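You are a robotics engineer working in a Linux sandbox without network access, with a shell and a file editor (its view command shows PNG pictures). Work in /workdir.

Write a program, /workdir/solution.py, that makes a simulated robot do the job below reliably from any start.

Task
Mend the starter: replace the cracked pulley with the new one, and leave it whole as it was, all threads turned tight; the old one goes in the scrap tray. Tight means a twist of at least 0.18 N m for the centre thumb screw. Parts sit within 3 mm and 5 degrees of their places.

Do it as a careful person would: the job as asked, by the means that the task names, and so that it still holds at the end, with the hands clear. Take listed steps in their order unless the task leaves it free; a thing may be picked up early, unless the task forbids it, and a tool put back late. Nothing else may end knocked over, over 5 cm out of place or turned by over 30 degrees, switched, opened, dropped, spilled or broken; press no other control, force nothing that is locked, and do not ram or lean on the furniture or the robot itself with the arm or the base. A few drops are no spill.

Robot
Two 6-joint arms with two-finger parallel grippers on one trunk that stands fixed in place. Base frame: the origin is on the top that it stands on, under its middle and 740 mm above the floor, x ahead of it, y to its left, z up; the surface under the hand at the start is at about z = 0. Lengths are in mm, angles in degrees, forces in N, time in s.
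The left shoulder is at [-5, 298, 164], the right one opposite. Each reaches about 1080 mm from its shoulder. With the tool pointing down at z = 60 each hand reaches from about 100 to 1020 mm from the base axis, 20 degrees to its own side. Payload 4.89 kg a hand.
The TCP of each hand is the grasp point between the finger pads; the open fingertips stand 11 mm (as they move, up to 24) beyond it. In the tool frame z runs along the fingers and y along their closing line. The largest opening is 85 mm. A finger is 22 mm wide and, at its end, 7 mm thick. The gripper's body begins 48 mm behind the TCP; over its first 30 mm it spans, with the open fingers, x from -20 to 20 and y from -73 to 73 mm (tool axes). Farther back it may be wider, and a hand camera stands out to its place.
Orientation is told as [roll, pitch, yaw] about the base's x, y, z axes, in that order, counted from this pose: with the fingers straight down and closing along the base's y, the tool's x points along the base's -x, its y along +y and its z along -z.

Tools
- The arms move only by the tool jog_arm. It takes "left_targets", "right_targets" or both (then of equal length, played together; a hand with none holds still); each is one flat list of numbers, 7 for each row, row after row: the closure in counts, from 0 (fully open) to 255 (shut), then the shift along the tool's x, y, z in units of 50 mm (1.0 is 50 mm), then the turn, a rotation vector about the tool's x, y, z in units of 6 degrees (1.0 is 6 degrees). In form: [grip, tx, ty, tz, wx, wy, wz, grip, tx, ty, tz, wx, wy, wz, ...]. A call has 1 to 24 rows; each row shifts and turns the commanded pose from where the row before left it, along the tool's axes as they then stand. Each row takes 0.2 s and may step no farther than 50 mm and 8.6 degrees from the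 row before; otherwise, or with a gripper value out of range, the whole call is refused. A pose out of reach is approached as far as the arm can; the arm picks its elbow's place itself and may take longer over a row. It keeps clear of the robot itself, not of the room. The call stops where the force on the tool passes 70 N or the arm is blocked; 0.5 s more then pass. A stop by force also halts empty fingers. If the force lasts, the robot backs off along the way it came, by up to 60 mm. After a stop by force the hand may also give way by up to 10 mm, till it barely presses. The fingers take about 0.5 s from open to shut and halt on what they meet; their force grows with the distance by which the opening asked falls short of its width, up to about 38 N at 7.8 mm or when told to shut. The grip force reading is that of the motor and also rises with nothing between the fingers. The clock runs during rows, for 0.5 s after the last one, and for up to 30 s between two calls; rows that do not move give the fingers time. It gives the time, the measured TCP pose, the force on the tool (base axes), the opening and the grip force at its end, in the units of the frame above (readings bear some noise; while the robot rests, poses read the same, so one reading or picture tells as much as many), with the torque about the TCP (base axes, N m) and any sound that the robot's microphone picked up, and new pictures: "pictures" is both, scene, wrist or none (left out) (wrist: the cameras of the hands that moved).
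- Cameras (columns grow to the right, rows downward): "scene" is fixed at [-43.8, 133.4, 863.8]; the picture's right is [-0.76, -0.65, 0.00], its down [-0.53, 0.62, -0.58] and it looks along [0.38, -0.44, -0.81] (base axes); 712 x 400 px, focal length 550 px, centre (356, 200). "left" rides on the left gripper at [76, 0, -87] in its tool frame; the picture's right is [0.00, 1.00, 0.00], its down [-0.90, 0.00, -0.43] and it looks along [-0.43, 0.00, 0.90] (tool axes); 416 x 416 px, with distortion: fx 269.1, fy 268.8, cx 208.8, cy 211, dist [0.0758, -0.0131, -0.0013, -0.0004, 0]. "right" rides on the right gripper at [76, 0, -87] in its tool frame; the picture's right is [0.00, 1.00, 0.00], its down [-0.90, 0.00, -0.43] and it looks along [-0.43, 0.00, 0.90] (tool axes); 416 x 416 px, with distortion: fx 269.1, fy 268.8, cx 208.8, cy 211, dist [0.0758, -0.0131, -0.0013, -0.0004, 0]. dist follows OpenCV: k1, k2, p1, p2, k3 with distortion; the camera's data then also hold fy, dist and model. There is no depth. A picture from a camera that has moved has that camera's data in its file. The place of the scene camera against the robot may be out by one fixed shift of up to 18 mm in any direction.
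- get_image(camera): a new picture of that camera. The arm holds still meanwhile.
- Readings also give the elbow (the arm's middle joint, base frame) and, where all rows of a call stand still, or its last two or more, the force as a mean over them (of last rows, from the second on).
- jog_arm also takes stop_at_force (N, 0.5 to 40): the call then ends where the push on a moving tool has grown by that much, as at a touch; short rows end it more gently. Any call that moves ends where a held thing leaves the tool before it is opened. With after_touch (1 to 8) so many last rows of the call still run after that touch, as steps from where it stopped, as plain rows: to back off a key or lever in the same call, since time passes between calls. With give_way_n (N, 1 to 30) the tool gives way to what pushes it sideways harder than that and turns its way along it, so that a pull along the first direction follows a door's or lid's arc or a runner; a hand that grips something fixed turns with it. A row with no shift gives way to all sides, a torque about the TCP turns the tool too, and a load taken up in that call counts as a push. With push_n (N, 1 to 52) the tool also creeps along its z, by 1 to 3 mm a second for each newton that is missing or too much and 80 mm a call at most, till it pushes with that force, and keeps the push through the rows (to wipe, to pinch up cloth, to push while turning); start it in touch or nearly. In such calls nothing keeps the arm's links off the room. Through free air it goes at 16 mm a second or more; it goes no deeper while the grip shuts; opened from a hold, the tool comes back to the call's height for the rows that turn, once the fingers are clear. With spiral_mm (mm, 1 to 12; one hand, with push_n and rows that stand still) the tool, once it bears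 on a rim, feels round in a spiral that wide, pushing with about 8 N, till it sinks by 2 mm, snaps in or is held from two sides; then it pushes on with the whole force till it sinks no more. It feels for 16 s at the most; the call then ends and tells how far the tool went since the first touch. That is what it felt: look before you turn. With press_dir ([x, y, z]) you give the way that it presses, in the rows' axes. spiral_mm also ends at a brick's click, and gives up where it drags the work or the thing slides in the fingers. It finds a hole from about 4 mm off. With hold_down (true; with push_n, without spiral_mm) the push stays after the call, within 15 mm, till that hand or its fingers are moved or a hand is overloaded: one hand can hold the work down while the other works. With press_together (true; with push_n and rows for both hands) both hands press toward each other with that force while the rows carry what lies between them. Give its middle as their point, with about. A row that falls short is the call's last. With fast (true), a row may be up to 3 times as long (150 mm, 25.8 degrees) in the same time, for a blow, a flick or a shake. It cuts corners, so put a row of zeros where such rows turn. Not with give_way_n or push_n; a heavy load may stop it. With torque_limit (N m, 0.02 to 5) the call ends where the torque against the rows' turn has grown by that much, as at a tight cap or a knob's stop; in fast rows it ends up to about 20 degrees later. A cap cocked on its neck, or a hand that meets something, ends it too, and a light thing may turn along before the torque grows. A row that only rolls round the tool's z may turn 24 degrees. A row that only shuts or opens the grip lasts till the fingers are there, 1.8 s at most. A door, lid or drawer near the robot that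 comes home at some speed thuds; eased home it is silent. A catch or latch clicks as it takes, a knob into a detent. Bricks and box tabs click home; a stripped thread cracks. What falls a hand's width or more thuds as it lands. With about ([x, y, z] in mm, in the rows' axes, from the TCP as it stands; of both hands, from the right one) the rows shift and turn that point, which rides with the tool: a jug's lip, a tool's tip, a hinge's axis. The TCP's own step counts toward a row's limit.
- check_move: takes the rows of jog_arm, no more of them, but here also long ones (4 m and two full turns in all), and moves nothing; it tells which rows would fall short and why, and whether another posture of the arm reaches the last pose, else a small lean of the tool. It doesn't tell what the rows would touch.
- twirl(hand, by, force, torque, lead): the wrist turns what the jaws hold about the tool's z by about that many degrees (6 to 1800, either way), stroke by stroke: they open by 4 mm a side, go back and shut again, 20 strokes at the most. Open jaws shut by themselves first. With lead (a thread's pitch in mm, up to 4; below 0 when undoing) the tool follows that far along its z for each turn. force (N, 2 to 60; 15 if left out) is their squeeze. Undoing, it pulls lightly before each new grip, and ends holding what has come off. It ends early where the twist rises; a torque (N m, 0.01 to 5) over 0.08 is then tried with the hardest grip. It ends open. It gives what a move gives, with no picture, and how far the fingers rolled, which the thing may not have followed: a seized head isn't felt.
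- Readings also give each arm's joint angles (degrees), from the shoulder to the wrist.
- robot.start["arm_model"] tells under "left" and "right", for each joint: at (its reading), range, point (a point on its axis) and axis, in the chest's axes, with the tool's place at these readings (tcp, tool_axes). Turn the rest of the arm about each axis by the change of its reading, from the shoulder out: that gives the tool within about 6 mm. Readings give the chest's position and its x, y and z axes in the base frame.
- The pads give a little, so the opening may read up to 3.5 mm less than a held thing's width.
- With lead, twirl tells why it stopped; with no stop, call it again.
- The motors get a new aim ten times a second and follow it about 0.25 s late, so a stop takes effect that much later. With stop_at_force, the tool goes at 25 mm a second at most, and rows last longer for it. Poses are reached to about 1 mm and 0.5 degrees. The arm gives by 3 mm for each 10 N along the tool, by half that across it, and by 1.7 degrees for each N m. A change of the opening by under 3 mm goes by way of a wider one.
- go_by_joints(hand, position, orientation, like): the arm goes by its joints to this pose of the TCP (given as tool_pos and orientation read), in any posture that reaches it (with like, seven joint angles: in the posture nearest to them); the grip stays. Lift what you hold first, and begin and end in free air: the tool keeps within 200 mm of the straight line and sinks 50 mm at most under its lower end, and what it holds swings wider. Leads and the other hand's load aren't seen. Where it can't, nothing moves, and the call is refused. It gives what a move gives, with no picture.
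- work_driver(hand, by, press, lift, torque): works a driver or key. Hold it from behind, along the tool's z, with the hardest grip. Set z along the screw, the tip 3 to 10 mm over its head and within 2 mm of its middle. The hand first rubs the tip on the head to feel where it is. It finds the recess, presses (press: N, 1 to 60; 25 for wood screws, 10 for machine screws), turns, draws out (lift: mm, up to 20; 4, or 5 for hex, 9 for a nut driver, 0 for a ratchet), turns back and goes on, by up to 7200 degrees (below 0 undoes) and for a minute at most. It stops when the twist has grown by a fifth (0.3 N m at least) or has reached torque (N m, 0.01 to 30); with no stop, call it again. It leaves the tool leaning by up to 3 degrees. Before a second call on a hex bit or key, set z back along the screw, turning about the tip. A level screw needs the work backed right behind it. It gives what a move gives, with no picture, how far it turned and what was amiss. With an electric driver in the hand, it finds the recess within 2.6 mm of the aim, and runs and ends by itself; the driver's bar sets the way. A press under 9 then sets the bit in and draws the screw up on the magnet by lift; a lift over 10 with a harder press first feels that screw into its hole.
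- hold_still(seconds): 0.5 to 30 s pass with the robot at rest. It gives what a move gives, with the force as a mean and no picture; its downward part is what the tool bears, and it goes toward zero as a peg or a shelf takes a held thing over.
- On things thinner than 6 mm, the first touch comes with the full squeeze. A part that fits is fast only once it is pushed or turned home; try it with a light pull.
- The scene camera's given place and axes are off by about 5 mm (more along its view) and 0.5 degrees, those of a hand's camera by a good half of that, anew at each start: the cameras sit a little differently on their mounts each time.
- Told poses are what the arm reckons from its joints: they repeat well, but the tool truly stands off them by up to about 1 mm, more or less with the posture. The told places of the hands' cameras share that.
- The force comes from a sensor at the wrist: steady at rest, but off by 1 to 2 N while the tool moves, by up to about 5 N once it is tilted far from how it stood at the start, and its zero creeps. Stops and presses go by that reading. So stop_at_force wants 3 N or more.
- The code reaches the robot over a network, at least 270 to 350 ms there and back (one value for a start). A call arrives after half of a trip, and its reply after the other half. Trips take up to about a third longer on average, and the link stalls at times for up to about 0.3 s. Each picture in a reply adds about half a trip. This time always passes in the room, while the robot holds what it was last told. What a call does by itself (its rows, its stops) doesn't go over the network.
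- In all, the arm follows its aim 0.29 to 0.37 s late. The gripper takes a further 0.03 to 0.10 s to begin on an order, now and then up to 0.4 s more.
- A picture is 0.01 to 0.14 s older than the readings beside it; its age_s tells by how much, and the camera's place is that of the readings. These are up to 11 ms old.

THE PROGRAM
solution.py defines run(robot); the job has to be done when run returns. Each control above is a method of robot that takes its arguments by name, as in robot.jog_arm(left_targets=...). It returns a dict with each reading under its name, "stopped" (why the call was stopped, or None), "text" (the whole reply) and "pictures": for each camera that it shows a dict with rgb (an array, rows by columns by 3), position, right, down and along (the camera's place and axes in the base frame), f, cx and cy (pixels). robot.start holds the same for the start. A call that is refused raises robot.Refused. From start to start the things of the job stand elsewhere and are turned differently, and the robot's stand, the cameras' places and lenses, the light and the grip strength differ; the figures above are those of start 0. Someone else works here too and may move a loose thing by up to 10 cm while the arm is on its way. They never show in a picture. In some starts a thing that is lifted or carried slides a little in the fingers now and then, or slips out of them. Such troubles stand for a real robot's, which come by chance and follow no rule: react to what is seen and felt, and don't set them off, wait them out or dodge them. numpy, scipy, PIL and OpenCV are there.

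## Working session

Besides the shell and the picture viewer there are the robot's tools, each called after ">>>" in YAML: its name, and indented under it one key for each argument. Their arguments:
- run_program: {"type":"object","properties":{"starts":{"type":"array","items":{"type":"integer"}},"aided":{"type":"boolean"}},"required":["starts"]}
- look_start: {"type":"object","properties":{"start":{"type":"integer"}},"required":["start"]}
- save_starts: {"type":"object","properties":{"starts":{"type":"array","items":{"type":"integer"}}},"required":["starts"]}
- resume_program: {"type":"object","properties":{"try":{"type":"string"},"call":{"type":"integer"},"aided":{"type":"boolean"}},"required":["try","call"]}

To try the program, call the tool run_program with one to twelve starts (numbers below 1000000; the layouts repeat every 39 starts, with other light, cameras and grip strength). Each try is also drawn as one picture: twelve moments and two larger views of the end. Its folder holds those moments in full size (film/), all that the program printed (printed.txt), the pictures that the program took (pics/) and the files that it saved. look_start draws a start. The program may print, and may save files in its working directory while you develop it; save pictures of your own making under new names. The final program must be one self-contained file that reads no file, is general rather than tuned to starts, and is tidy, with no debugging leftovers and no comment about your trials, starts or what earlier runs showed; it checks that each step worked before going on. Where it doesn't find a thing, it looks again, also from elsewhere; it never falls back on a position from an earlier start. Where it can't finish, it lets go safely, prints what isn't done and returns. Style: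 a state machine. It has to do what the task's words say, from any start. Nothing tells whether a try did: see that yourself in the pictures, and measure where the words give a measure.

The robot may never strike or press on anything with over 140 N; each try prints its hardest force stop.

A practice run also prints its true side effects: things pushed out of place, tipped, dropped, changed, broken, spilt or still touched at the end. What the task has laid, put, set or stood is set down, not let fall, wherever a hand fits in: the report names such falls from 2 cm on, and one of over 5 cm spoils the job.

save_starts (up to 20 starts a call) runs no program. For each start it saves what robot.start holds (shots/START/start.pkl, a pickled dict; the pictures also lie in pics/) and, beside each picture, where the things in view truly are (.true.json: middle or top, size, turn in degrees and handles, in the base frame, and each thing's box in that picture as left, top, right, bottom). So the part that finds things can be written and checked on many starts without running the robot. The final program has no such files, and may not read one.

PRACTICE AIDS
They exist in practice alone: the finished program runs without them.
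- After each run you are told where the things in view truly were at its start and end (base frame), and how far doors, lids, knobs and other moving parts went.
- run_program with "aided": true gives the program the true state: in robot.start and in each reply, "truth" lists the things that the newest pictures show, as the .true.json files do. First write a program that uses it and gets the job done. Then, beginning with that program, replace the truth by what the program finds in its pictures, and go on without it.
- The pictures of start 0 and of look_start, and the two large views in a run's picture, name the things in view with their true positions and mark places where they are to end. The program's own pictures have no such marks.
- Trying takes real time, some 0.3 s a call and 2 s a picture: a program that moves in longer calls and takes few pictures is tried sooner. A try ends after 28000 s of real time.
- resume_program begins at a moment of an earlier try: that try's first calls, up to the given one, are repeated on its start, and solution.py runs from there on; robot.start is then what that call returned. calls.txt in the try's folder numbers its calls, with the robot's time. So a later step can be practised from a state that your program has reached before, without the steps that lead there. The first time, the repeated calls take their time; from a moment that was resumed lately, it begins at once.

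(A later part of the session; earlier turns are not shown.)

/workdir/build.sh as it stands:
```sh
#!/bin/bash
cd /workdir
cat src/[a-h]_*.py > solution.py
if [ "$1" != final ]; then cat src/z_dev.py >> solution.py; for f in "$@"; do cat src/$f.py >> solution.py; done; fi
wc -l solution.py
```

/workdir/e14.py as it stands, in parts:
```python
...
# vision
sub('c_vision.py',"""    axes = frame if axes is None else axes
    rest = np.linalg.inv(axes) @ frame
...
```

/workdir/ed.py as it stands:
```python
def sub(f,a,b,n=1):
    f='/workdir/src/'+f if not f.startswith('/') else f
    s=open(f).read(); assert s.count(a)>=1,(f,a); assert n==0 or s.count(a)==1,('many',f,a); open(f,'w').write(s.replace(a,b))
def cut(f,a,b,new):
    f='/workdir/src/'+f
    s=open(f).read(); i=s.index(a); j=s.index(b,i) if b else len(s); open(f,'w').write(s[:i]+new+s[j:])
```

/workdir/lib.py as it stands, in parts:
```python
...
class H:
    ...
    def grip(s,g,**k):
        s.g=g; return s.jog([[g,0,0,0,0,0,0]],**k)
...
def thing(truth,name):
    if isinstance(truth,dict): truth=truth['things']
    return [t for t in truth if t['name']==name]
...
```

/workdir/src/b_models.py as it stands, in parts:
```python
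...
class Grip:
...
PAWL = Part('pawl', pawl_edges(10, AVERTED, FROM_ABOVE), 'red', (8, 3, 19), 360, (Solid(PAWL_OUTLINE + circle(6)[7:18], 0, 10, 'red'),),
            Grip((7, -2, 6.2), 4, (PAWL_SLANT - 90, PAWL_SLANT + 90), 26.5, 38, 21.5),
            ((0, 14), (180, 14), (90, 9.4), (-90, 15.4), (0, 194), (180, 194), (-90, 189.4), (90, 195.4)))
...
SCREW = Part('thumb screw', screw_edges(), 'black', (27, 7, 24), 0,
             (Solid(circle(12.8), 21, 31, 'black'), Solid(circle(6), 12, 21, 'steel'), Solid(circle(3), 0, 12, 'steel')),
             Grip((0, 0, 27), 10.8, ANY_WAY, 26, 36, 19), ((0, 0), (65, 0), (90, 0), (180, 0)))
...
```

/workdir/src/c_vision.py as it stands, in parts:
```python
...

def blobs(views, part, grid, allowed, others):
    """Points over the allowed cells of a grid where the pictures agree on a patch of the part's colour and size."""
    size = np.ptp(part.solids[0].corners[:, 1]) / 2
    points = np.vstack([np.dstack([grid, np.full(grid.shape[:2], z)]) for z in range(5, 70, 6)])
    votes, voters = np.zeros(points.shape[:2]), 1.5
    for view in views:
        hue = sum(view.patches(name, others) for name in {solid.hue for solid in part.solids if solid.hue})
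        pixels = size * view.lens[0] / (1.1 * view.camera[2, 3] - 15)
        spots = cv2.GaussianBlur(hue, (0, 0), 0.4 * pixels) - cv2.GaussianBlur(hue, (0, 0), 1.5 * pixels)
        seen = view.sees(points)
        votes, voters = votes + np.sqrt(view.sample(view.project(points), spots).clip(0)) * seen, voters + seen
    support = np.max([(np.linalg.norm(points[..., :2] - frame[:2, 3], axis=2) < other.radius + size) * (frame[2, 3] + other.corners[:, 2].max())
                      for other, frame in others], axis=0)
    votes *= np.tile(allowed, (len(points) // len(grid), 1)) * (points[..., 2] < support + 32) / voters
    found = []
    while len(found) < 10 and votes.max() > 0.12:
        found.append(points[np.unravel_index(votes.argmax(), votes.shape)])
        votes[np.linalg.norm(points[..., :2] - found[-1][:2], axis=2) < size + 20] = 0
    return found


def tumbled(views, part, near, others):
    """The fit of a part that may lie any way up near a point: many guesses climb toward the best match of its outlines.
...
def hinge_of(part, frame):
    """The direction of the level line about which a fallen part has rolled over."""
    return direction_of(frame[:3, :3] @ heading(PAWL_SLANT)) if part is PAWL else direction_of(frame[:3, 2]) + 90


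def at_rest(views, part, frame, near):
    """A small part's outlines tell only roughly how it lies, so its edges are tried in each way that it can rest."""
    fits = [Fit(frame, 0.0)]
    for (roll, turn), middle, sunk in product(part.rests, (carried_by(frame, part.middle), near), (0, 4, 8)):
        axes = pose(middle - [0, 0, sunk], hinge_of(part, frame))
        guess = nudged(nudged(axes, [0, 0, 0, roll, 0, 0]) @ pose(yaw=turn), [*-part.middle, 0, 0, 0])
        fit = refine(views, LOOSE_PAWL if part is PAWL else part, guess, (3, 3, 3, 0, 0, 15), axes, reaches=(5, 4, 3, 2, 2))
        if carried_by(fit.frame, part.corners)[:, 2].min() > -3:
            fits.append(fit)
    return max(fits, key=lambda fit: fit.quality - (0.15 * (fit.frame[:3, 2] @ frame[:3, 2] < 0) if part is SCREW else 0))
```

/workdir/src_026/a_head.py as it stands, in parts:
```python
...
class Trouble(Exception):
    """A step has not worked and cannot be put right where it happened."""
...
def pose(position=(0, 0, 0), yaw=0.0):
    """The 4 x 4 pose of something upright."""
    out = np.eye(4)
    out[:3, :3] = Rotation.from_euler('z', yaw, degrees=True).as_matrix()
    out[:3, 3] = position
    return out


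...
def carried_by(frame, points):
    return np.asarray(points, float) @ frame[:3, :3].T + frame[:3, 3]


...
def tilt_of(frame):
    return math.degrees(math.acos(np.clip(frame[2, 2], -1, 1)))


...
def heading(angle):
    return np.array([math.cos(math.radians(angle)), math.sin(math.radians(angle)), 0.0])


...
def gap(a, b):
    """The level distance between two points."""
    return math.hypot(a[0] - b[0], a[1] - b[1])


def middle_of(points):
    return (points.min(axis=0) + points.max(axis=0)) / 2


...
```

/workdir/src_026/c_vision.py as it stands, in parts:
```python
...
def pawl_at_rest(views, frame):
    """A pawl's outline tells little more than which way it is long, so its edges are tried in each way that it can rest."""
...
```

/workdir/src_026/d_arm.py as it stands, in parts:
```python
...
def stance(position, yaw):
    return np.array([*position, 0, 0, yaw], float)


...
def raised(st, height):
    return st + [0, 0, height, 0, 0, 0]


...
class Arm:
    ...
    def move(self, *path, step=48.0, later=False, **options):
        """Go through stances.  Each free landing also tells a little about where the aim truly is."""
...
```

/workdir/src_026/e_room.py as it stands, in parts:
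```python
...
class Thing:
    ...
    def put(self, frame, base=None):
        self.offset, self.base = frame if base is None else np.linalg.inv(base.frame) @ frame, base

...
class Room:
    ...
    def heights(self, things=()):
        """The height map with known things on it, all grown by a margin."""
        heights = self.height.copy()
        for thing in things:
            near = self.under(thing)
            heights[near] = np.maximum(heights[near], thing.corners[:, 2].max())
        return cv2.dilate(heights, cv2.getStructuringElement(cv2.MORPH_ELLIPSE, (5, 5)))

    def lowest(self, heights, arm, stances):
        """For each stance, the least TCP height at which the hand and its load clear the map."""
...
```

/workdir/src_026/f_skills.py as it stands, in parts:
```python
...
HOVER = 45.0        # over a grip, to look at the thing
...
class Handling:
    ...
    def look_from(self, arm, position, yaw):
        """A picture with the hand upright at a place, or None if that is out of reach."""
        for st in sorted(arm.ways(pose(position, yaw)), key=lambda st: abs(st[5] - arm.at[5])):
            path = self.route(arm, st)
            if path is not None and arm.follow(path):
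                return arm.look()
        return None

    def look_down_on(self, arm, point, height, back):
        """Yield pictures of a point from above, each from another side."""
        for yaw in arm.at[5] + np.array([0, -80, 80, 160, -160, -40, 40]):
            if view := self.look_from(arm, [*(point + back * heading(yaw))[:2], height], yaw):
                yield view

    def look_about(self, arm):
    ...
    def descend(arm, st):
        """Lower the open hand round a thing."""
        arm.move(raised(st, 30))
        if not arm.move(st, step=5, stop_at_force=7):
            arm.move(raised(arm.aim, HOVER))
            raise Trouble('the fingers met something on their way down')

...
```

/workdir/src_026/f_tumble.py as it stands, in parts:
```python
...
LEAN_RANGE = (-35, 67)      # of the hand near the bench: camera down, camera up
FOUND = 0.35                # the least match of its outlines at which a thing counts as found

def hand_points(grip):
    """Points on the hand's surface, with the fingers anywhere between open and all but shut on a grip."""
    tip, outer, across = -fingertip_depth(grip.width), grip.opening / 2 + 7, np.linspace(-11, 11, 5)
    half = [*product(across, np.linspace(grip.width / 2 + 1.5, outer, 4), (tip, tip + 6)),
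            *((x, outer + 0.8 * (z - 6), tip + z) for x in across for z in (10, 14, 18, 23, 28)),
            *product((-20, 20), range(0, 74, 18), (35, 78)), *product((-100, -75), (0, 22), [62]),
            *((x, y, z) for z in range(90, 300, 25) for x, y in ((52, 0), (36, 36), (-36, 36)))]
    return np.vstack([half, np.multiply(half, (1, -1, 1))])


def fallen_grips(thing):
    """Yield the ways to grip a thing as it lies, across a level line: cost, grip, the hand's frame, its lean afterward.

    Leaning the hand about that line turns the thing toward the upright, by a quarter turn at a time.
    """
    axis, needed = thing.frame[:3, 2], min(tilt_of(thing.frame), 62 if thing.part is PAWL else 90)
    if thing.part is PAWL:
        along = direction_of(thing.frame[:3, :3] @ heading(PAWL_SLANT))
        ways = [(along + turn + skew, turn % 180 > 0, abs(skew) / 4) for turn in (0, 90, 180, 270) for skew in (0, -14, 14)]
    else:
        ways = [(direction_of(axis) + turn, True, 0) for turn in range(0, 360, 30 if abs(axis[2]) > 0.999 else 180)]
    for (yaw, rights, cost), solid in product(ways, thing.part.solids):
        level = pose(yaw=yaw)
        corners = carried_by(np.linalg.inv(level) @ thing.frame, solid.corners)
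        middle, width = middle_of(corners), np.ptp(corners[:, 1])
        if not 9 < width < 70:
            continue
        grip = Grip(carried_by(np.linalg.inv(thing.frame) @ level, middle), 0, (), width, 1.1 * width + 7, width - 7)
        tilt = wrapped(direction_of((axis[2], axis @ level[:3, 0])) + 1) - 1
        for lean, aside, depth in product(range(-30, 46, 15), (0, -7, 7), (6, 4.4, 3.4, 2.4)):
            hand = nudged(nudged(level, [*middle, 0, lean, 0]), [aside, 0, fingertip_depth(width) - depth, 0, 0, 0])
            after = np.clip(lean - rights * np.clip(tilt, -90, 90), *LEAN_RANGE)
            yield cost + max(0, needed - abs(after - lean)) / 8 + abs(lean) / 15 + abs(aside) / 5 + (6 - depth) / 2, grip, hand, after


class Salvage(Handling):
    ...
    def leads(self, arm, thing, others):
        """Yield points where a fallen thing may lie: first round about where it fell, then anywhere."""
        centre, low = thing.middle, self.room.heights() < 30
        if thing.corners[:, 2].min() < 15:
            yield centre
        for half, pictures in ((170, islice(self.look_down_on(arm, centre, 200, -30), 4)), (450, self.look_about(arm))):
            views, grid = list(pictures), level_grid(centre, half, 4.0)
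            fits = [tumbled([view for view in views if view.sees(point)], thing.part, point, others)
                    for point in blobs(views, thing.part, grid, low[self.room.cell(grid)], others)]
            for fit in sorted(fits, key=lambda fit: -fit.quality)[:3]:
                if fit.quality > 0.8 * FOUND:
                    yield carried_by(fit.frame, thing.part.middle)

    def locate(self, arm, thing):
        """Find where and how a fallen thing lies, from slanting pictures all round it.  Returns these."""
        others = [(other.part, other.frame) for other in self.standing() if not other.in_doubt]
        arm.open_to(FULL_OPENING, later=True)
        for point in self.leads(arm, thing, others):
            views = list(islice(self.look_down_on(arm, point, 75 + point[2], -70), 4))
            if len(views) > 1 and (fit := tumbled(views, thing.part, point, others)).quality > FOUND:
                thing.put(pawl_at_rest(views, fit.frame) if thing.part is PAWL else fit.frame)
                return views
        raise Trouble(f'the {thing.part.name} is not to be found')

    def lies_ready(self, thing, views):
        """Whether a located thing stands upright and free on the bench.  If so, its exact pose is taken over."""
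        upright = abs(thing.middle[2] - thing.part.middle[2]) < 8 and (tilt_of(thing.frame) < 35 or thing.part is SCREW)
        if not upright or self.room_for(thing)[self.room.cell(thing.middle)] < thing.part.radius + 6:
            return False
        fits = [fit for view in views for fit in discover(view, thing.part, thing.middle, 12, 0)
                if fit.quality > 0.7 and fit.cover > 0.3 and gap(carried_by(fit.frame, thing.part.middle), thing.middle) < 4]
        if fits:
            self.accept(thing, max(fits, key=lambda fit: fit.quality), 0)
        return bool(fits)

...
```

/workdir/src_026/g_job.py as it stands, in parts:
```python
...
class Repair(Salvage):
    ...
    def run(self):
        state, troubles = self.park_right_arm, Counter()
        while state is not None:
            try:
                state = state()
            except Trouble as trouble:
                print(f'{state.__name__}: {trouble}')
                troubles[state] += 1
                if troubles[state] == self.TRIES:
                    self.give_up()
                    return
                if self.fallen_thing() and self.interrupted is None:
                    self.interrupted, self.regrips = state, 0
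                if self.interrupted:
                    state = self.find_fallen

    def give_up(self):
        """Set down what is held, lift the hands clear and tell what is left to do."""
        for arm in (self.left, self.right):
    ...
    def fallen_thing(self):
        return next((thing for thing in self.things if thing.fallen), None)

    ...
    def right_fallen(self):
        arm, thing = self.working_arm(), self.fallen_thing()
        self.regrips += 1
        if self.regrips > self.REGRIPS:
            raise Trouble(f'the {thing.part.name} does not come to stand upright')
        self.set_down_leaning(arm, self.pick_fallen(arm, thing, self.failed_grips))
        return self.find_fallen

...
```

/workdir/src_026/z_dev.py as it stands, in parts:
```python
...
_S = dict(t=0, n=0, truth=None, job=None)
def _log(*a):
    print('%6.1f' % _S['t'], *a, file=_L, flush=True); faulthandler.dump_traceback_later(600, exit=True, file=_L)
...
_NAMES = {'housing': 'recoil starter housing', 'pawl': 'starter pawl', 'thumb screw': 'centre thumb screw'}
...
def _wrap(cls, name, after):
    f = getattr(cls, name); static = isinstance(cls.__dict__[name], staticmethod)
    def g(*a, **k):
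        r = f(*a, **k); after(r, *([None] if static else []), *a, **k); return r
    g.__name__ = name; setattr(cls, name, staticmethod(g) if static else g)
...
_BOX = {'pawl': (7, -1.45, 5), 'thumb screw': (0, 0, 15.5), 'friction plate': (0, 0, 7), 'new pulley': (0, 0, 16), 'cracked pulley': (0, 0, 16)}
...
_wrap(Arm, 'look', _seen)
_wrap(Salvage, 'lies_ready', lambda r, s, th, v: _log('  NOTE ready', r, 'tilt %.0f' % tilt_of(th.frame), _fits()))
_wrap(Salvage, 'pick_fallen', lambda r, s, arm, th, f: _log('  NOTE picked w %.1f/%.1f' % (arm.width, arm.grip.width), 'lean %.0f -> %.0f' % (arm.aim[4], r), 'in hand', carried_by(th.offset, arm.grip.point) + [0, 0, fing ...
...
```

```bash
cd /workdir && cat > e15.py <<'EOF'
from ed import *
sub('c_vision.py',"""    support = np.max([(np.linalg.norm(points[..., :2] - frame[:2, 3], axis=2) < other.radius + size) * (frame[2, 3] + other.corners[:, 2].max())
                      for other, frame in others], axis=0)
    votes *= np.tile(allowed, (len(points) // len(grid), 1)) * (points[..., 2] < support + 32) / voters
""","""    votes *= np.tile(allowed, (len(points) // len(grid), 1)) * (points[..., 2] < support(others, points, size) + 32) / voters
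""")
sub('c_vision.py',"def blobs(",'''def support(others, points, margin):
    """How high some parts, each at its pose, reach near each of some points."""
    return np.max([(np.linalg.norm(points[..., :2] - frame[:2, 3], axis=-1) < part.radius + margin) * (frame[2, 3] + part.corners[:, 2].max())
                   for part, frame in others], axis=0)


def blobs(''')
sub('c_vision.py',"def at_rest(views, part, frame, near):","def at_rest(views, part, frame, near, others):")
sub('c_vision.py',"        if carried_by(fit.frame, part.corners)[:, 2].min() > -3:","        if -3 < carried_by(fit.frame, part.corners)[:, 2].min() < support(others, middle, part.radius) + 6:")
sub('f_tumble.py',"if fit.quality > 0.8 * FOUND:","if fit.quality > 0.6 * FOUND:")
sub('f_tumble.py',"""            if len(views) > 1 and (fit := tumbled(views, thing.part, point, others)).quality > FOUND:
                thing.put(pawl_at_rest(views, fit.frame) if thing.part is PAWL else fit.frame)
                return views
""","""            if len(views) > 1:
                rough = tumbled(views, thing.part, point, others)
                exact = at_rest(views, thing.part, rough.frame, point, others)
                if rough.quality > FOUND or exact.quality > 0.55:
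                    thing.put(exact.frame if exact.quality > FOUND else rough.frame)
                    return views
""")
sub('f_tumble.py',"FOUND = 0.35                # the least match of its outlines at which a thing counts as found","FOUND = 0.35                # the least match at which a thing counts as found")
sub('f_tumble.py',"np.linspace(grip.width / 2 + 1.5, outer, 4)","np.linspace(grip.width / 2 + 2, outer, 4)")
cut('f_tumble.py',"    axis, needed = ","        grip = Grip(",'''    part, axis = thing.part, thing.frame[:3, 2]
    needed = min(tilt_of(thing.frame), 62 if part is PAWL else 90)
    flat = part is not PAWL and abs(axis[2]) > 0.999
    turns = product(range(0, 360, 30 if flat else 90), (0, -14, 14) if part is PAWL else (0,))
    for (turn, skew), (rank, solid) in product(turns, enumerate(part.solids)):
        rights, level = flat or turn % 180 > 0, pose(yaw=hinge_of(part, thing.frame) + turn + skew)
        corners = carried_by(np.linalg.inv(level) @ thing.frame, solid.corners if rights else part.corners)
        ends = [corners[side * corners[:, 1] > (side * corners[:, 1]).max() - 2] for side in (1, -1)]
        middle, width = (middle_of(ends[0]) + middle_of(ends[1])) / 2, np.ptp(corners[:, 1])
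        middle[1], cost = middle_of(corners)[1], abs(skew) / 4 + rank
        if not 9 < width < 70 or rank and not rights:
            continue
''')
sub('f_tumble.py',"(tilt_of(thing.frame) < 35 or thing.part is SCREW)","tilt_of(thing.frame) < 35")
sub('f_skills.py',"""        if not arm.move(st, step=5, stop_at_force=7):
            arm.move(raised(arm.aim, HOVER))""","""        if not arm.move(st, step=5, stop_at_force=7) and arm.at[2] > st[2] + 4:
            arm.move(raised(arm.aim, HOVER))""")
sub('f_skills.py',"""        \"\"\"Yield pictures of a point from above, each from another side.\"\"\"
        for yaw in arm.at[5] + np.array([0, -80, 80, 160, -160, -40, 40]):
            if view := self.look_from(arm, [*(point + back * heading(yaw))[:2], height], yaw):
                yield view
""","""        \"\"\"Yield pictures of a point from above, each from another side, and from higher up where something tall is near.\"\"\"
        stances = [stance([*(point + back * heading(yaw))[:2], height], yaw) for yaw in arm.at[5] + np.array([0, -80, 80, 160, -160, -40, 40])]
        rises = (self.room.lowest(self.room.heights(), arm, stances) - height - 20).clip(0)
        for rise, st in sorted(zip(rises, stances), key=lambda pair: pair[0]):
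            if view := self.look_from(arm, raised(st, rise)[:3], st[5]):
                yield view
""")
sub('g_job.py',"""            raise Trouble(f'the {thing.part.name} does not come to stand upright')
""","""            print(f'the {thing.part.name} does not come to stand upright')
            return self.give_up
""")
sub('g_job.py',"""                if troubles[state] == self.TRIES:
                    self.give_up()
                    return
                if self.fallen_thing() and self.interrupted is None:
                    self.interrupted, self.regrips = state, 0
                if self.interrupted:
                    state = self.find_fallen
""","""                if self.fallen_thing() and self.interrupted is None:
                    self.interrupted, self.regrips = state, 0
                if troubles[state] == self.TRIES:
                    state = self.give_up
                elif self.interrupted:
                    state = self.find_fallen
""")
sub('z_dev.py',"_wrap(Salvage, 'lies_ready'","""_at_rest = at_rest
def at_rest(views, part, *a):
    fit = _at_rest(views, part, *a); c = carried_by(fit.frame, _BOX[part.name]); _S.pop('fits', 0)
    T = [t for t in _S.get('seen', []) if t['name'] == _NAMES.get(part.name, part.name)]
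    t = min(T, key=lambda t: gap(t['centre'], c)) if T else None
    if part.rests: _log('  NOTE rest q%.2f' % fit.quality, 'tilt %.0f' % tilt_of(fit.frame), t and 'ERR %s T%s' % (c - t['centre'], t['tilt']))
    return fit
_wrap(Salvage, 'lies_ready'""")
EOF
python3 e15.py && sed -n 12,40p src/f_tumble.py && cat dry.py | head -60
```

```text
            *product((-20, 20), range(0, 74, 18), (35, 78)), *product((-100, -75), (0, 22), [62]),
            *((x, y, z) for z in range(90, 300, 25) for x, y in ((52, 0), (36, 36), (-36, 36)))]
    return np.vstack([half, np.multiply(half, (1, -1, 1))])


def fallen_grips(thing):
    """Yield the ways to grip a thing as it lies, across a level line: cost, grip, the hand's frame, its lean afterward.

    Leaning the hand about that line turns the thing toward the upright, by a quarter turn at a time.
    """
    part, axis = thing.part, thing.frame[:3, 2]
    needed = min(tilt_of(thing.frame), 62 if part is PAWL else 90)
    flat = part is not PAWL and abs(axis[2]) > 0.999
    turns = product(range(0, 360, 30 if flat else 90), (0, -14, 14) if part is PAWL else (0,))
    for (turn, skew), (rank, solid) in product(turns, enumerate(part.solids)):
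        rights, level = flat or turn % 180 > 0, pose(yaw=hinge_of(part, thing.frame) + turn + skew)
        corners = carried_by(np.linalg.inv(level) @ thing.frame, solid.corners if rights else part.corners)
        ends = [corners[side * corners[:, 1] > (side * corners[:, 1]).max() - 2] for side in (1, -1)]
        middle, width = (middle_of(ends[0]) + middle_of(ends[1])) / 2, np.ptp(corners[:, 1])
        middle[1], cost = middle_of(corners)[1], abs(skew) / 4 + rank
        if not 9 < width < 70 or rank and not rights:
            continue
        grip = Grip(carried_by(np.linalg.inv(thing.frame) @ level, middle), 0, (), width, 1.1 * width + 7, width - 7)
        tilt = wrapped(direction_of((axis[2], axis @ level[:3, 0])) + 1) - 1
        for lean, aside, depth in product(range(-30, 46, 15), (0, -7, 7), (6, 4.4, 3.4, 2.4)):
            hand = nudged(nudged(level, [*middle, 0, lean, 0]), [aside, 0, fingertip_depth(width) - depth, 0, 0, 0])
            after = np.clip(lean - rights * np.clip(tilt, -90, 90), *LEAN_RANGE)
            yield cost + max(0, needed - abs(after - lean)) / 8 + abs(lean) / 15 + abs(aside) / 5 + (6 - depth) / 2, grip, hand, after

"""dry run of the first states with a stub robot, for syntax and routing"""
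import pickle,sys,os,time
os.makedirs('/tmp/dry',exist_ok=True); os.chdir('/tmp/dry')
src=open('/workdir/solution.py').read().split('# ================= development')[0]
exec(src)
np.set_printoptions(suppress=True,precision=1,linewidth=200)
class R:
    class Refused(Exception): pass
    def check_move(s,**k): return {'text':'ok'}
for s in (0,1,2):
    r=R(); r.start=pickle.load(open(f'/workdir/shots/{s}/start.pkl','rb'))
    j=Repair(r); a=j.right; t=time.time()
    g=stance([*(a.base+520*heading(-150))[:2],HIGH],a.at[5]-150-a.bearing(a.at))
    p=j.route(a,g); print(s,time.time()-t,np.array(p)[:,[0,1,2,5]].tolist().__len__())
    a.aim=a.at=g
    for pt,yaw in LOOKOUTS['right']:
        for st in a.ways(pose([*pt,HIGH],yaw)):
            p=j.route(a,st); print('  ',pt,st[5],'wrist %.0f'%a.wrist_at(st),p and len(p))
```

```bash
cd /workdir && ./build.sh y_drop y_screw && python3 -m pyflakes solution.py 2>&1 | head; python3 dry.py | head -5
```

```text
1895 solution.py
python3.13: No module named pyflakes
0 0.016045570373535156 3
   (200, -740) 30.000000000000014 wrist -119 3
   (340, -600) 59.99999999999996 wrist -116 8
   (380, -400) 89.99999999999996 wrist -111 10
   (300, -190) 130.0 wrist -110 12
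```

>>> run_program:
  starts: [0,7,8,13,17,21,26,3]
  aided: true

```text
start 0: the program ran to its end; ended at 467 s after 218 calls; force stops 0; side effects: none; picture: runs/027_start0/film.png
truly, at the start (base frame, mm): recoil starter housing middle [256.0, -400.0, 24.0], turned -75.0 degrees; new pulley middle [173.0, -210.0, 16.0], turned -164.0 degrees; starter pawl middle [247.0, -395.0, 39.0], turned 105.0 degrees; friction plate middle [266.0, -397.0, 47.0], turned -75.0 degrees; centre thumb screw middle [266.0, -397.0, 50.0], turned -75.0 degrees; cracked pulley middle [266.0, -397.0, 28.0], turned -75.0 degrees; scrap top [260.0, -590.0, 4.0], turned -90.0 degrees; case thumb nut middle [379.0, 25.0, 8.0], turned -90.0 degrees; scrap tray middle [260.0, -590.0, 14.0], turned -90.0 degrees; case thumb nut middle [317.0, 25.0, 8.0], turned -90.0 degrees; gear case cover middle [362.0, 177.0, 22.0], turned -90.0 degrees; screw stand middle [345.0, -180.0, 10.0], turned -90.0 degrees; case thumb nut middle [255.0, 25.0, 8.0], turned -90.0 degrees; throttle lockout lever middle [117.0, -1136.0, 10.0], turned -84.0 degrees
truly, at the end (base frame, mm): recoil starter housing middle [256.0, -399.0, 24.0], turned -76.0 degrees; new pulley middle [173.0, -210.0, 16.0], turned -164.0 degrees; starter pawl middle [247.0, -394.0, 39.0], turned 104.0 degrees; friction plate middle [266.0, -397.0, 47.0], turned -76.0 degrees; centre thumb screw middle [345.0, -181.0, 24.0], turned -75.0 degrees; cracked pulley middle [266.0, -397.0, 28.0], turned -76.0 degrees; scrap top [260.0, -590.0, 4.0], turned -90.0 degrees; screw stand middle [345.0, -180.0, 10.0], turned -90.0 degrees; case thumb nut middle [317.0, 25.0, 8.0], turned -90.0 degrees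; case thumb nut middle [379.0, 25.0, 8.0], turned -90.0 degrees; case thumb nut middle [255.0, 25.0, 8.0], turned -90.0 degrees; leaflet middle [536.0, -409.0, 133.0], turned -95.0 degrees; gear case cover middle [362.0, 177.0, 22.0], turned -90.0 degrees; scrap tray middle [260.0, -590.0, 14.0], turned -90.0 degrees
stow_screw: the thumb screw slipped out of the fingers
stow_screw: the thumb screw slipped out of the fingers

start 7: the program ran to its end; ended at 642 s after 282 calls; force stops 1, the hardest at 70 N; side effects: none; picture: runs/027_start7/film.png
truly, at the start (base frame, mm): recoil starter housing middle [305.0, -320.0, 24.0], turned -90.0 degrees; new pulley middle [143.0, -118.0, 16.0], turned 161.0 degrees; friction plate middle [315.0, -320.0, 47.0], turned -90.0 degrees; centre thumb screw middle [315.0, -320.0, 50.0], turned -90.0 degrees; cracked pulley middle [315.0, -320.0, 28.0], turned -90.0 degrees; scrap top [310.0, -540.0, 4.0], turned -90.0 degrees; screw stand middle [395.0, -130.0, 10.0], turned -90.0 degrees; case thumb nut middle [429.0, 75.0, 8.0], turned -90.0 degrees; case thumb nut middle [367.0, 75.0, 8.0], turned -90.0 degrees; case thumb nut middle [305.0, 75.0, 8.0], turned -90.0 degrees; leaflet middle [598.0, -326.0, 133.0], turned -97.0 degrees; scrap tray middle [310.0, -540.0, 14.0], turned -90.0 degrees; gear case cover middle [412.0, 227.0, 22.0], turned -90.0 degrees; pin block middle [305.0, 240.0, 7.0], turned -90.0 degrees
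truly, at the end (base frame, mm): recoil starter housing middle [305.0, -320.0, 24.0], turned -90.0 degrees; new pulley middle [143.0, -118.0, 16.0], turned 161.0 degrees; starter pawl middle [297.0, -313.0, 39.0], turned 90.0 degrees; friction plate middle [315.0, -320.0, 47.0], turned -90.0 degrees; centre thumb screw middle [296.0, -232.0, 12.0], turned -107.0 degrees; cracked pulley middle [315.0, -320.0, 28.0], turned -90.0 degrees; scrap top [310.0, -540.0, 4.0], turned -90.0 degrees; screw stand middle [395.0, -130.0, 10.0], turned -90.0 degrees; leaflet middle [598.0, -326.0, 133.0], turned -97.0 degrees; scrap tray middle [310.0, -540.0, 14.0], turned -90.0 degrees; case thumb nut middle [367.0, 75.0, 8.0], turned -90.0 degrees; case thumb nut middle [429.0, 75.0, 8.0], turned -90.0 degrees
stow_screw: the thumb screw slipped out of the fingers
right_fallen: the fingers did not close on the thumb screw
right_fallen: the fingers did not close on the thumb screw
right_fallen: the fingers did not close on the thumb screw
right_fallen: the fingers did not close on the thumb screw
right_fallen: the fingers did not close on the thumb screw
right_fallen: the fingers met something on their way down
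Not done: fitting the new pulley; fitting the pawls; closing the starter and tightening its screw; putting the old pulley in the scrap tray

start 8: the program ran to its end; ended at 1495 s after 695 calls; force stops 0; side effects: none; picture: runs/027_start8/film.png
truly, at the start (base frame, mm): recoil starter housing middle [306.0, -339.0, 24.0], turned -77.0 degrees; new pulley middle [240.0, -123.0, 16.0], turned 88.0 degrees; starter pawl middle [334.0, -340.0, 39.0], turned -78.0 degrees; friction plate middle [316.0, -337.0, 47.0], turned -77.0 degrees; centre thumb screw middle [316.0, -337.0, 50.0], turned -77.0 degrees; cracked pulley middle [316.0, -337.0, 28.0], turned -77.0 degrees; scrap top [310.0, -540.0, 4.0], turned -90.0 degrees; leaflet middle [549.0, -380.0, 133.0], turned -90.0 degrees; case thumb nut middle [429.0, 75.0, 8.0], turned -90.0 degrees; screw stand middle [395.0, -130.0, 10.0], turned -90.0 degrees; case thumb nut middle [367.0, 75.0, 8.0], turned -90.0 degrees; scrap tray middle [310.0, -540.0, 14.0], turned -90.0 degrees; case thumb nut middle [305.0, 75.0, 8.0], turned -90.0 degrees; gear case cover middle [412.0, 227.0, 22.0], turned -90.0 degrees; grease stopper middle [305.0, 185.0, 17.0], turned -90.0 degrees; pin block middle [305.0, 240.0, 7.0], turned -90.0 degrees
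truly, at the end (base frame, mm): recoil starter housing middle [306.0, -339.0, 24.0], turned -77.0 degrees; new pulley middle [240.0, -123.0, 16.0], turned 88.0 degrees; starter pawl middle [297.0, -334.0, 39.0], turned 103.0 degrees; friction plate middle [315.0, -336.0, 47.0], turned -77.0 degrees; centre thumb screw middle [449.0, -176.0, 13.0], turned 16.0 degrees; cracked pulley middle [315.0, -337.0, 28.0], turned -77.0 degrees; scrap top [310.0, -540.0, 4.0], turned -90.0 degrees; screw stand middle [408.0, -147.0, 10.0], turned -87.0 degrees; case thumb nut middle [429.0, 75.0, 8.0], turned -90.0 degrees; case thumb nut middle [367.0, 75.0, 8.0], turned -90.0 degrees; leaflet middle [549.0, -380.0, 133.0], turned -90.0 degrees; gear case cover middle [412.0, 227.0, 22.0], turned -90.0 degrees; scrap tray middle [310.0, -540.0, 14.0], turned -90.0 degrees
stow_screw: the thumb screw slipped out of the fingers
stow_screw: the thumb screw slipped out of the fingers
stow_screw: the thumb screw does not go into its place from this grip
stow_screw: the thumb screw does not go into its place from this grip
stow_screw: the thumb screw does not go into its place from this grip
stow_screw: the thumb screw does not go into its place from this grip
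Not done: fitting the new pulley; fitting the pawls; closing the starter and tightening its screw; putting the old pulley in the scrap tray

start 13: the program ran to its end; ended at 2056 s after 952 calls; force stops 0; side effects: none; picture: runs/027_start13/film.png
truly, at the start (base frame, mm): recoil starter housing middle [305.0, -320.0, 24.0], turned -90.0 degrees; new pulley middle [188.0, -153.0, 16.0], turned 143.0 degrees; friction plate middle [315.0, -320.0, 47.0], turned -90.0 degrees; centre thumb screw middle [315.0, -320.0, 50.0], turned -90.0 degrees; cracked pulley middle [315.0, -320.0, 28.0], turned -90.0 degrees; scrap top [310.0, -540.0, 4.0], turned -90.0 degrees; case thumb nut middle [429.0, 75.0, 8.0], turned -90.0 degrees; screw stand middle [395.0, -130.0, 10.0], turned -90.0 degrees; case thumb nut middle [367.0, 75.0, 8.0], turned -90.0 degrees; scrap tray middle [310.0, -540.0, 14.0], turned -90.0 degrees; case thumb nut middle [305.0, 75.0, 8.0], turned -90.0 degrees; gear case cover middle [412.0, 227.0, 22.0], turned -90.0 degrees; grease stopper middle [305.0, 185.0, 17.0], turned -90.0 degrees; leaflet middle [581.0, -334.0, 133.0], turned -97.0 degrees; pin block middle [305.0, 240.0, 7.0], turned -90.0 degrees
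truly, at the end (base frame, mm): recoil starter housing middle [304.0, -320.0, 24.0], turned -90.0 degrees; new pulley middle [188.0, -153.0, 16.0], turned 143.0 degrees; centre thumb screw middle [474.0, -138.0, 16.0], turned 25.0 degrees; scrap top [310.0, -540.0, 4.0], turned -90.0 degrees; screw stand middle [403.0, -138.0, 10.0], turned -88.0 degrees; case thumb nut middle [429.0, 75.0, 8.0], turned -90.0 degrees; case thumb nut middle [367.0, 75.0, 8.0], turned -90.0 degrees; leaflet middle [581.0, -334.0, 133.0], turned -97.0 degrees; case thumb nut middle [305.0, 75.0, 8.0], turned -90.0 degrees; grease stopper middle [305.0, 185.0, 17.0], turned -90.0 degrees; gear case cover middle [412.0, 227.0, 22.0], turned -90.0 degrees; pin block middle [305.0, 240.0, 7.0], turned -90.0 degrees; scrap tray middle [310.0, -540.0, 14.0], turned -90.0 degrees
stow_screw: the thumb screw slipped out of the fingers
find_fallen: the thumb screw is not to be found
find_fallen: the thumb screw is not to be found
find_fallen: the thumb screw is not to be found
stow_screw: the thumb screw slipped out of the fingers
right_fallen: the thumb screw slipped out of the fingers
stow_screw: the thumb screw does not go into its place from this grip
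stow_screw: the thumb screw does not go into its place from this grip
stow_screw: the thumb screw does not go into its place from this grip
stow_screw: the thumb screw does not go into its place from this grip
Not done: fitting the new pulley; fitting the pawls; closing the starter and tightening its screw; putting the old pulley in the scrap tray

start 17: the program ran to its end; ended at 400 s after 191 calls; force stops 0; side effects: none; picture: runs/027_start17/film.png
truly, at the start (base frame, mm): recoil starter housing middle [255.0, -370.0, 24.0], turned -90.0 degrees; new pulley middle [88.0, -214.0, 16.0], turned -134.0 degrees; starter pawl middle [247.0, -363.0, 39.0], turned 90.0 degrees; friction plate middle [265.0, -370.0, 47.0], turned -90.0 degrees; centre thumb screw middle [265.0, -370.0, 50.0], turned -90.0 degrees; cracked pulley middle [265.0, -370.0, 28.0], turned -90.0 degrees; scrap top [260.0, -590.0, 4.0], turned -90.0 degrees; case thumb nut middle [379.0, 25.0, 8.0], turned -90.0 degrees; case thumb nut middle [317.0, 25.0, 8.0], turned -90.0 degrees; screw stand middle [345.0, -180.0, 10.0], turned -90.0 degrees; case thumb nut middle [255.0, 25.0, 8.0], turned -90.0 degrees; scrap tray middle [260.0, -590.0, 14.0], turned -90.0 degrees; gear case cover middle [362.0, 177.0, 22.0], turned -90.0 degrees; leaflet middle [483.0, -404.0, 133.0], turned -89.0 degrees; throttle lockout lever middle [118.0, -1136.0, 10.0], turned -84.0 degrees
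truly, at the end (base frame, mm): recoil starter housing middle [255.0, -370.0, 24.0], turned -90.0 degrees; new pulley middle [88.0, -214.0, 16.0], turned -134.0 degrees; starter pawl middle [247.0, -363.0, 39.0], turned 90.0 degrees; friction plate middle [265.0, -370.0, 47.0], turned -90.0 degrees; centre thumb screw middle [344.0, -180.0, 24.0], turned 21.0 degrees; cracked pulley middle [265.0, -370.0, 28.0], turned -90.0 degrees; scrap top [260.0, -590.0, 4.0], turned -90.0 degrees; screw stand middle [344.0, -180.0, 10.0], turned -90.0 degrees; case thumb nut middle [255.0, 25.0, 8.0], turned -90.0 degrees; leaflet middle [483.0, -404.0, 133.0], turned -89.0 degrees; scrap tray middle [260.0, -590.0, 14.0], turned -90.0 degrees
stow_screw: the thumb screw slipped out of the fingers
stow_screw: the thumb screw slipped out of the fingers

start 21: the program ran to its end; ended at 986 s after 1131 calls; force stops 3, the hardest at 226 N; side effects: rs block was pushed out of place; pressed on deep bench with the arm or base; picture: runs/027_start21/film.png
truly, at the start (base frame, mm): recoil starter housing middle [305.0, -320.0, 24.0], turned -90.0 degrees; new pulley middle [199.0, -113.0, 16.0], turned 137.0 degrees; friction plate middle [315.0, -320.0, 47.0], turned -90.0 degrees; centre thumb screw middle [315.0, -320.0, 50.0], turned -90.0 degrees; cracked pulley middle [315.0, -320.0, 28.0], turned -90.0 degrees; scrap top [310.0, -540.0, 4.0], turned -90.0 degrees; screw stand middle [395.0, -130.0, 10.0], turned -90.0 degrees; case thumb nut middle [429.0, 75.0, 8.0], turned -90.0 degrees; leaflet middle [570.0, -364.0, 133.0], turned -96.0 degrees; case thumb nut middle [367.0, 75.0, 8.0], turned -90.0 degrees; case thumb nut middle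 [305.0, 75.0, 8.0], turned -90.0 degrees; scrap tray middle [310.0, -540.0, 14.0], turned -90.0 degrees; gear case cover middle [412.0, 227.0, 22.0], turned -90.0 degrees
truly, at the end (base frame, mm): recoil starter housing middle [305.0, -321.0, 24.0], turned -90.0 degrees; new pulley middle [291.0, -172.0, 16.0], turned 94.0 degrees; friction plate middle [315.0, -321.0, 47.0], turned -90.0 degrees; centre thumb screw middle [424.0, -21.0, 9.0], turned -29.0 degrees; cracked pulley middle [315.0, -321.0, 28.0], turned -90.0 degrees; scrap top [266.0, -535.0, 4.0], turned -101.0 degrees; screw stand middle [532.0, -257.0, 10.0], turned -109.0 degrees; leaflet middle [544.0, -462.0, 133.0], turned -128.0 degrees; case thumb nut middle [429.0, 75.0, 8.0], turned -90.0 degrees; case thumb nut middle [367.0, 75.0, 8.0], turned -90.0 degrees
stow_screw: the thumb screw slipped out of the fingers
right_fallen: the thumb screw slipped out of the fingers
stow_screw: the thumb screw slipped out of the fingers
find_fallen: the thumb screw is not to be found
find_fallen: the thumb screw is not to be found
find_fallen: the thumb screw is not to be found
find_fallen: the thumb screw is not to be found
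find_fallen: the thumb screw is not to be found
find_fallen: the thumb screw is not to be found
Not done: fitting the new pulley; fitting the pawls; closing the starter and tightening its screw; putting the old pulley in the scrap tray

start 26: the program ran to its end; ended at 382 s after 179 calls; force stops 0; side effects: none; picture: runs/027_start26/film.png
truly, at the start (base frame, mm): recoil starter housing middle [305.0, -220.0, 24.0], turned -90.0 degrees; new pulley middle [162.0, -6.0, 16.0], turned -145.0 degrees; friction plate middle [315.0, -220.0, 47.0], turned -90.0 degrees; centre thumb screw middle [315.0, -220.0, 50.0], turned -90.0 degrees; cracked pulley middle [315.0, -220.0, 28.0], turned -90.0 degrees; scrap top [310.0, -440.0, 4.0], turned -90.0 degrees; leaflet middle [627.0, -181.0, 133.0], turned -92.0 degrees; scrap tray middle [310.0, -440.0, 14.0], turned -90.0 degrees; screw stand middle [395.0, -30.0, 10.0], turned -90.0 degrees; case thumb nut middle [429.0, 175.0, 8.0], turned -90.0 degrees; case thumb nut middle [367.0, 175.0, 8.0], turned -90.0 degrees; case thumb nut middle [305.0, 175.0, 8.0], turned -90.0 degrees
truly, at the end (base frame, mm): recoil starter housing middle [305.0, -220.0, 24.0], turned -90.0 degrees; new pulley middle [162.0, -6.0, 16.0], turned -145.0 degrees; friction plate middle [315.0, -220.0, 47.0], turned -90.0 degrees; centre thumb screw middle [394.0, -31.0, 24.0], turned -153.0 degrees; cracked pulley middle [315.0, -220.0, 28.0], turned -90.0 degrees; scrap top [310.0, -440.0, 4.0], turned -90.0 degrees; screw stand middle [394.0, -31.0, 10.0], turned -90.0 degrees; case thumb nut middle [367.0, 175.0, 8.0], turned -90.0 degrees; case thumb nut middle [429.0, 175.0, 8.0], turned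 -90.0 degrees; case thumb nut middle [305.0, 175.0, 8.0], turned -90.0 degrees; leaflet middle [627.0, -181.0, 133.0], turned -92.0 degrees; gear case cover middle [412.0, 327.0, 22.0], turned -90.0 degrees; scrap tray middle [310.0, -440.0, 14.0], turned -90.0 degrees
stow_screw: the thumb screw slipped out of the fingers
stow_screw: the thumb screw slipped out of the fingers

start 3: the program ran to its end; ended at 719 s after 364 calls; force stops 0; side effects: none; picture: runs/027_start3/film.png
truly, at the start (base frame, mm): recoil starter housing middle [205.0, -420.0, 24.0], turned -90.0 degrees; new pulley middle [148.0, -214.0, 16.0], turned 28.0 degrees; starter pawl middle [233.0, -427.0, 39.0], turned -90.0 degrees; friction plate middle [215.0, -420.0, 47.0], turned -90.0 degrees; centre thumb screw middle [215.0, -420.0, 50.0], turned -90.0 degrees; cracked pulley middle [215.0, -420.0, 28.0], turned -90.0 degrees; scrap top [210.0, -640.0, 4.0], turned -90.0 degrees; case thumb nut middle [329.0, -25.0, 8.0], turned -90.0 degrees; screw stand middle [295.0, -230.0, 10.0], turned -90.0 degrees; gear case cover middle [312.0, 127.0, 22.0], turned -90.0 degrees; scrap tray middle [210.0, -640.0, 14.0], turned -90.0 degrees; upper handle shell middle [223.0, -1218.0, 7.0], turned -86.0 degrees; leaflet middle [461.0, -423.0, 133.0], turned -84.0 degrees
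truly, at the end (base frame, mm): recoil starter housing middle [206.0, -420.0, 24.0], turned -89.0 degrees; new pulley middle [148.0, -214.0, 16.0], turned 28.0 degrees; starter pawl middle [234.0, -426.0, 39.0], turned -90.0 degrees; friction plate middle [216.0, -420.0, 47.0], turned -142.0 degrees; centre thumb screw middle [249.0, -243.0, 16.0], turned -43.0 degrees; cracked pulley middle [216.0, -420.0, 28.0], turned -90.0 degrees; scrap top [210.0, -640.0, 4.0], turned -90.0 degrees; screw stand middle [295.0, -230.0, 10.0], turned -90.0 degrees; case thumb nut middle [329.0, -25.0, 8.0], turned -90.0 degrees; leaflet middle [461.0, -423.0, 133.0], turned -84.0 degrees; gear case cover middle [312.0, 127.0, 22.0], turned -90.0 degrees
stow_screw: the thumb screw slipped out of the fingers
right_fallen: the thumb screw slipped out of the fingers
the thumb screw does not come to stand upright
Not done: fitting the new pulley; fitting the pawls; closing the starter and tightening its screw; putting the old pulley in the scrap tray
```

```bash
cd /workdir; python3 s.py 027 21 7 8 | cut -c1-200
```

```text
== start7 t=642 chk 0 last give_up
    159 induced drop of thumb screw u 0.33 [ 341.9 -258.1 100.6 0. -0.1 -173.2]
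    164 T:stow_screw the thumb screw slipped out of the fingers
    237 rest q0.21 tilt 0 ERR [ 3.2 -5.2 11.4] T64
    237 ready False tilt 36
    237   loc thumb_screw v18 q0.40 [ 302.1 -233.9 19.7] tilt 36 ERR [ 6.1 -0.9 7.7] {[296, -233, 12], T64}
    253 T:right_fallen the fingers did not close on the thumb screw
    279 rest q0.23 tilt 65 ERR [ 3.6 -4.9 3. ] T64
    279 ready False tilt 38
    279   loc thumb_screw v22 q0.44 [ 302.2 -232.4 19.7] tilt 38 ERR [6.2 0.6 7.7] {[296, -233, 12], T64}
    294 T:right_fallen the fingers did not close on the thumb screw
    319 rest q0.22 tilt 65 ERR [ 3. -5.8 2.5] T65
    319 ready False tilt 47
    319   loc thumb_screw v26 q0.37 [ 303.5 -230.9 19.2] tilt 47 ERR [7.5 1.1 7.2] {[296, -232, 12], T65}
    334 T:right_fallen the fingers did not close on the thumb screw
    349 rest q0.20 tilt 0 ERR [16.3 1.8 2. ] T65
    408 rest q0.23 tilt 65 ERR [ -32.6 -107.1 21.1] T65
    423 rest q0.16 tilt 90 ERR [ -54. -169. 4.3] T65
    444 rest q0.29 tilt 65 ERR [ 5.9 -118.3 42.8] T65
    503 find_fallen ol passed its limit at 70 N (the readings are from after the stop); the commanded pose is now the measured one
    534 rest q0.21 tilt 0 ERR [3.8 5.9 8.1] T65
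    534 ready False tilt 36
    534   loc thumb_screw v56 q0.44 [ 302.5 -232.7 19.2] tilt 36 ERR [ 6.5 -0.7 7.2] {[296, -232, 12], T65}
    555 T:right_fallen the fingers did not close on the thumb screw
    580 rest q0.22 tilt 0 ERR [13. 0.7 0.7] T65
    580 ready False tilt 41
    580   loc thumb_screw v60 q0.41 [ 302.7 -232.4 19.2] tilt 41 ERR [ 6.7 -0.4 7.2] {[296, -232, 12], T65}
    598 T:right_fallen the fingers did not close on the thumb screw
    624 rest q0.23 tilt 90 ERR [ 1.1 1.8 16.6] T65
    624 ready False tilt 42
    624   loc thumb_screw v64 q0.45 [ 302.9 -235. 20. ] tilt 42 ERR [ 6.9 -3. 8. ] {[296, -232, 12], T65}
    638 T:right_fallen the fingers met something on their way down
== start8 t=1495 chk 0 last give_up
    152 induced drop of thumb screw u 0.12 [ 327.3 -309.5 143.1 0. -0. -174.3]
    156 T:stow_screw the thumb screw slipped out of the fingers
    226 rest q0.84 tilt 180 ERR [0.4 0.2 0.6] T180
    226 ready False tilt 180
    226   loc thumb_screw v18 q1.11 [ 374.8 -194.2 23.8] tilt 180 ERR [ 0.8 -0.2 7.8] {[374, -194, 16], T180}
    242 picked w 25.7/25.6 lean -0 -> 67 in hand [ 0.2 -0. 4.8]
    250 right_fallen lower over 14.3
    252 set down [ 331.4 -172.6 81.3 0.1 66.9 45.1]
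    270 rest q0.75 tilt 90 ERR [0.6 0.4 0. ] T90
    270 ready False tilt 90
    270   loc thumb_screw v22 q0.87 [ 336.1 -169.9 13.5] tilt 99 ERR [2.1 1.1 0.5] {[334, -171, 13], T90}
    288 picked w 25.7/25.6 lean -15 -> 67 in hand [-0.8 0. 5.7]
    300 set down [ 337.2 -167.7 80.6 0. 66.8 45. ]
    318 rest q0.80 tilt 65 ERR [0.5 0.1 0.3] T64
    318 ready False tilt 65
    318   loc thumb_screw v26 q0.66 [ 322.4 -182.9 10.9] tilt 55 ERR [ 1.4 -0.9 1.9] {[321, -182, 9], T64}
    337 picked w 26.0/25.6 lean -0 -> 65 in hand [-0.2 0. 6.4]
    349 set down [ 338.2 -172. 78.5 -0.3 65.2 29.9]
    373 rest q0.97 tilt 0 ERR [ 0.3 0.1 -0.2] T0
    373 ready True tilt 0 0.35/0.29 0.88/0.50 0.62/0.50 0.20/0.50 0.35/0.29
    373   loc thumb_screw v30 q0.62 [ 324. -181.1 13.8] tilt 0 ERR [ 0. -0.1 -2.2] {[324, -181, 16], T0}
    388 induced drop of thumb screw u 0.97 [ 397.2 -133.5 88.7 -0. -0. -126.4]
    393 T:stow_screw the thumb screw slipped out of the fingers
    450 rest q0.83 tilt 65 ERR [ 0.4 -0.2 0.7] T58
    450 ready False tilt 65
    450   loc thumb_screw v39 q0.58 [ 390. -122. 27.7] tilt 66 ERR [ 0. 0. -0.3] {[390, -122, 28], T58}
    466 picked w 26.4/25.6 lean -0 -> 65 in hand [-0.2 0. 6.3]
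    479 set down [ 331. -85.7 77.9 -0.2 65. -105.3]
    499 rest q0.75 tilt 90 ERR [ 1.3 1.1 -0.1] T90
    499 ready False tilt 90
    499   loc thumb_screw v43 q0.77 [332.2 -83.6 13.4] tilt 93 ERR [1.2 2.4 0.4] {[331, -86, 13], T90}
    516 picked w 25.7/25.6 lean -15 -> 67 in hand [ 0.2 -0. 6.3]
    535 set down [ 330.2 -85.6 77.8 -0. 67.1 -105.2]
    554 rest q0.76 tilt 65 ERR [ 0.4 -0.2 0.5] T64
    554 ready False tilt 65
    554   loc thumb_screw v47 q0.55 [335.2 -65.5 10.3] tilt 56 ERR [ 0.2 -0.5 1.3] {[335, -65, 9], T64}
    575 picked w 25.7/25.6 lean 0 -> 65 in hand [ 0.4 -0. 5.8]
    588 set down [ 326. -91.5 79.2 -0.1 64.9 -105. ]
    607 rest q0.97 tilt 0 ERR [ 0.9 0. -0.2] T0
    607 ready True tilt 0 0.90/0.50 0.88/0.50 0.88/0.50 0.85/0.50
    607   loc thumb_screw v51 q0.43 [323.3 -72. 21.2] tilt 30 ERR [-5.7 2. 5.2] {[329, -74, 16], T0}
    628 slide thumb q0.88 [ 1.8  0.  -2.6] tilt 0.4 ERR [1.2 1.6] z-2.7 yaw 0.0 tilt 1
    636 stow_screw wiggle
    645 stow_screw lower over -2.6
    649 slide thumb q1.00 [ 1.   0.  -1.3] tilt 0.4 ERR [1.3 3. ] z-3.4 yaw 0.0 tilt 1
    657 stow_screw wiggle
    665 stow_screw lower over 8.3
    678 stow_screw wiggle
    687 stow_screw lower over 8.3
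    700 stow_screw wiggle
    709 stow_screw lower over 8.6
    721 stow_screw wiggle
    730 stow_screw lower over 8.3
    742 stow_screw wiggle
    751 stow_screw lower over 8.3
    763 stow_screw wiggle
== start21 t=986 chk 837 last give_up
    157 induced drop of thumb screw u 0.99 [ 393.2 -131.9 87.4 -0.1 -0. -171.7]
    162 T:stow_screw the thumb screw slipped out of the fingers
    238 rest q0.82 tilt 65 ERR [-0.5 -0.7 -0.1] T64
    238 ready False tilt 65
    238   loc thumb_screw v18 q0.68 [ 515.5 -114.8 11.2] tilt 50 ERR [-0.5 -0.8 2.2] {[516, -114, 9], T64}
    257 picked w 25.5/25.6 lean 15 -> -35 in hand [0.8 0. 5.9]
    265 T:right_fallen the thumb screw slipped out of the fingers
    312 rest q0.88 tilt 180 ERR [ 0.1 -0.6 0.5] T180
    312 ready False tilt 180
    312   loc thumb_screw v26 q0.97 [481.9 -53.2 24. ] tilt 180 ERR [-0.1 -0.2 8. ] {[482, -53, 16], T180}
    331 picked w 25.5/25.6 lean 0 -> 67 in hand [0.4 0. 4.3]
    345 right_fallen lower over 14.3
    347 set down [ 437.5 -22.1 81.2 0. 67. -135. ]
    367 rest q0.75 tilt 65 ERR [ 0.2 -1. 0.2] T64
    367 ready False tilt 65
    367   loc thumb_screw v30 q0.68 [430.6 -30. 11.4] tilt 55 ERR [ 0.6 -2. 2.4] {[430, -28, 9], T64}
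    383 picked w 25.5/25.6 lean 0 -> 65 in hand [-0.3 0. 5.7]
    396 set down [ 403.8 -42.2 78.4 -0.1 64.8 -135. ]
    413 rest q0.97 tilt 0 ERR [-0.3 -0.7 -0.2] T0
    413 ready True tilt 0 0.88/0.50 0.93/0.50 0.88/0.50 0.82/0.50
    413   loc thumb_screw v34 q0.52 [415.4 -28.7 13.9] tilt 0 ERR [-0.6 0.3 -2.1] {[416, -29, 16], T0}
    429 induced drop of thumb screw u 0.00 [415.7 -29.5 77.6 0. 0. 66. ]
    433 T:stow_screw the thumb screw slipped out of the fingers
    484 rest q0.49 tilt 0 ERR [ 0.3 -0.4 0.4] T0
    572 rest q0.84 tilt 180 ERR [ 0. -0.4 0.6] T180
    572 ready False tilt 180
    572   loc thumb_screw v54 q0.99 [473.2 -39.9 23.7] tilt 180 ERR [ 0.2 -0.9 7.7] {[473, -39, 16], T180}
    593 picked w 26.1/25.6 lean -0 -> 67 in hand [-0.2 0. 4.1]
    601 right_fallen lower over 14.4
    603 set down [ 436.7 -22.5 81. 0. 67. -135. ]
    624 rest q0.76 tilt 90 ERR [-0. -0.4 -0.1] T90
    624 ready False tilt 90
    624   loc thumb_screw v58 q0.77 [434.4 -15.2 13. ] tilt 96 ERR [-0.6 -1.2 -0. ] {[435, -14, 13], T90}
    642 picked w 25.5/25.6 lean -15 -> 67 in hand [0.3 0. 5.9]
    655 set down [ 405. -33.6 78.3 -0. 67. -150. ]
    663 find_fallen d (1 is at the shoulder); short by 40.0 mm and 0.0 degrees) | the left forearm leant on something, up to 648 N
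    663 T:find_fallen the thumb screw is not to be found
```

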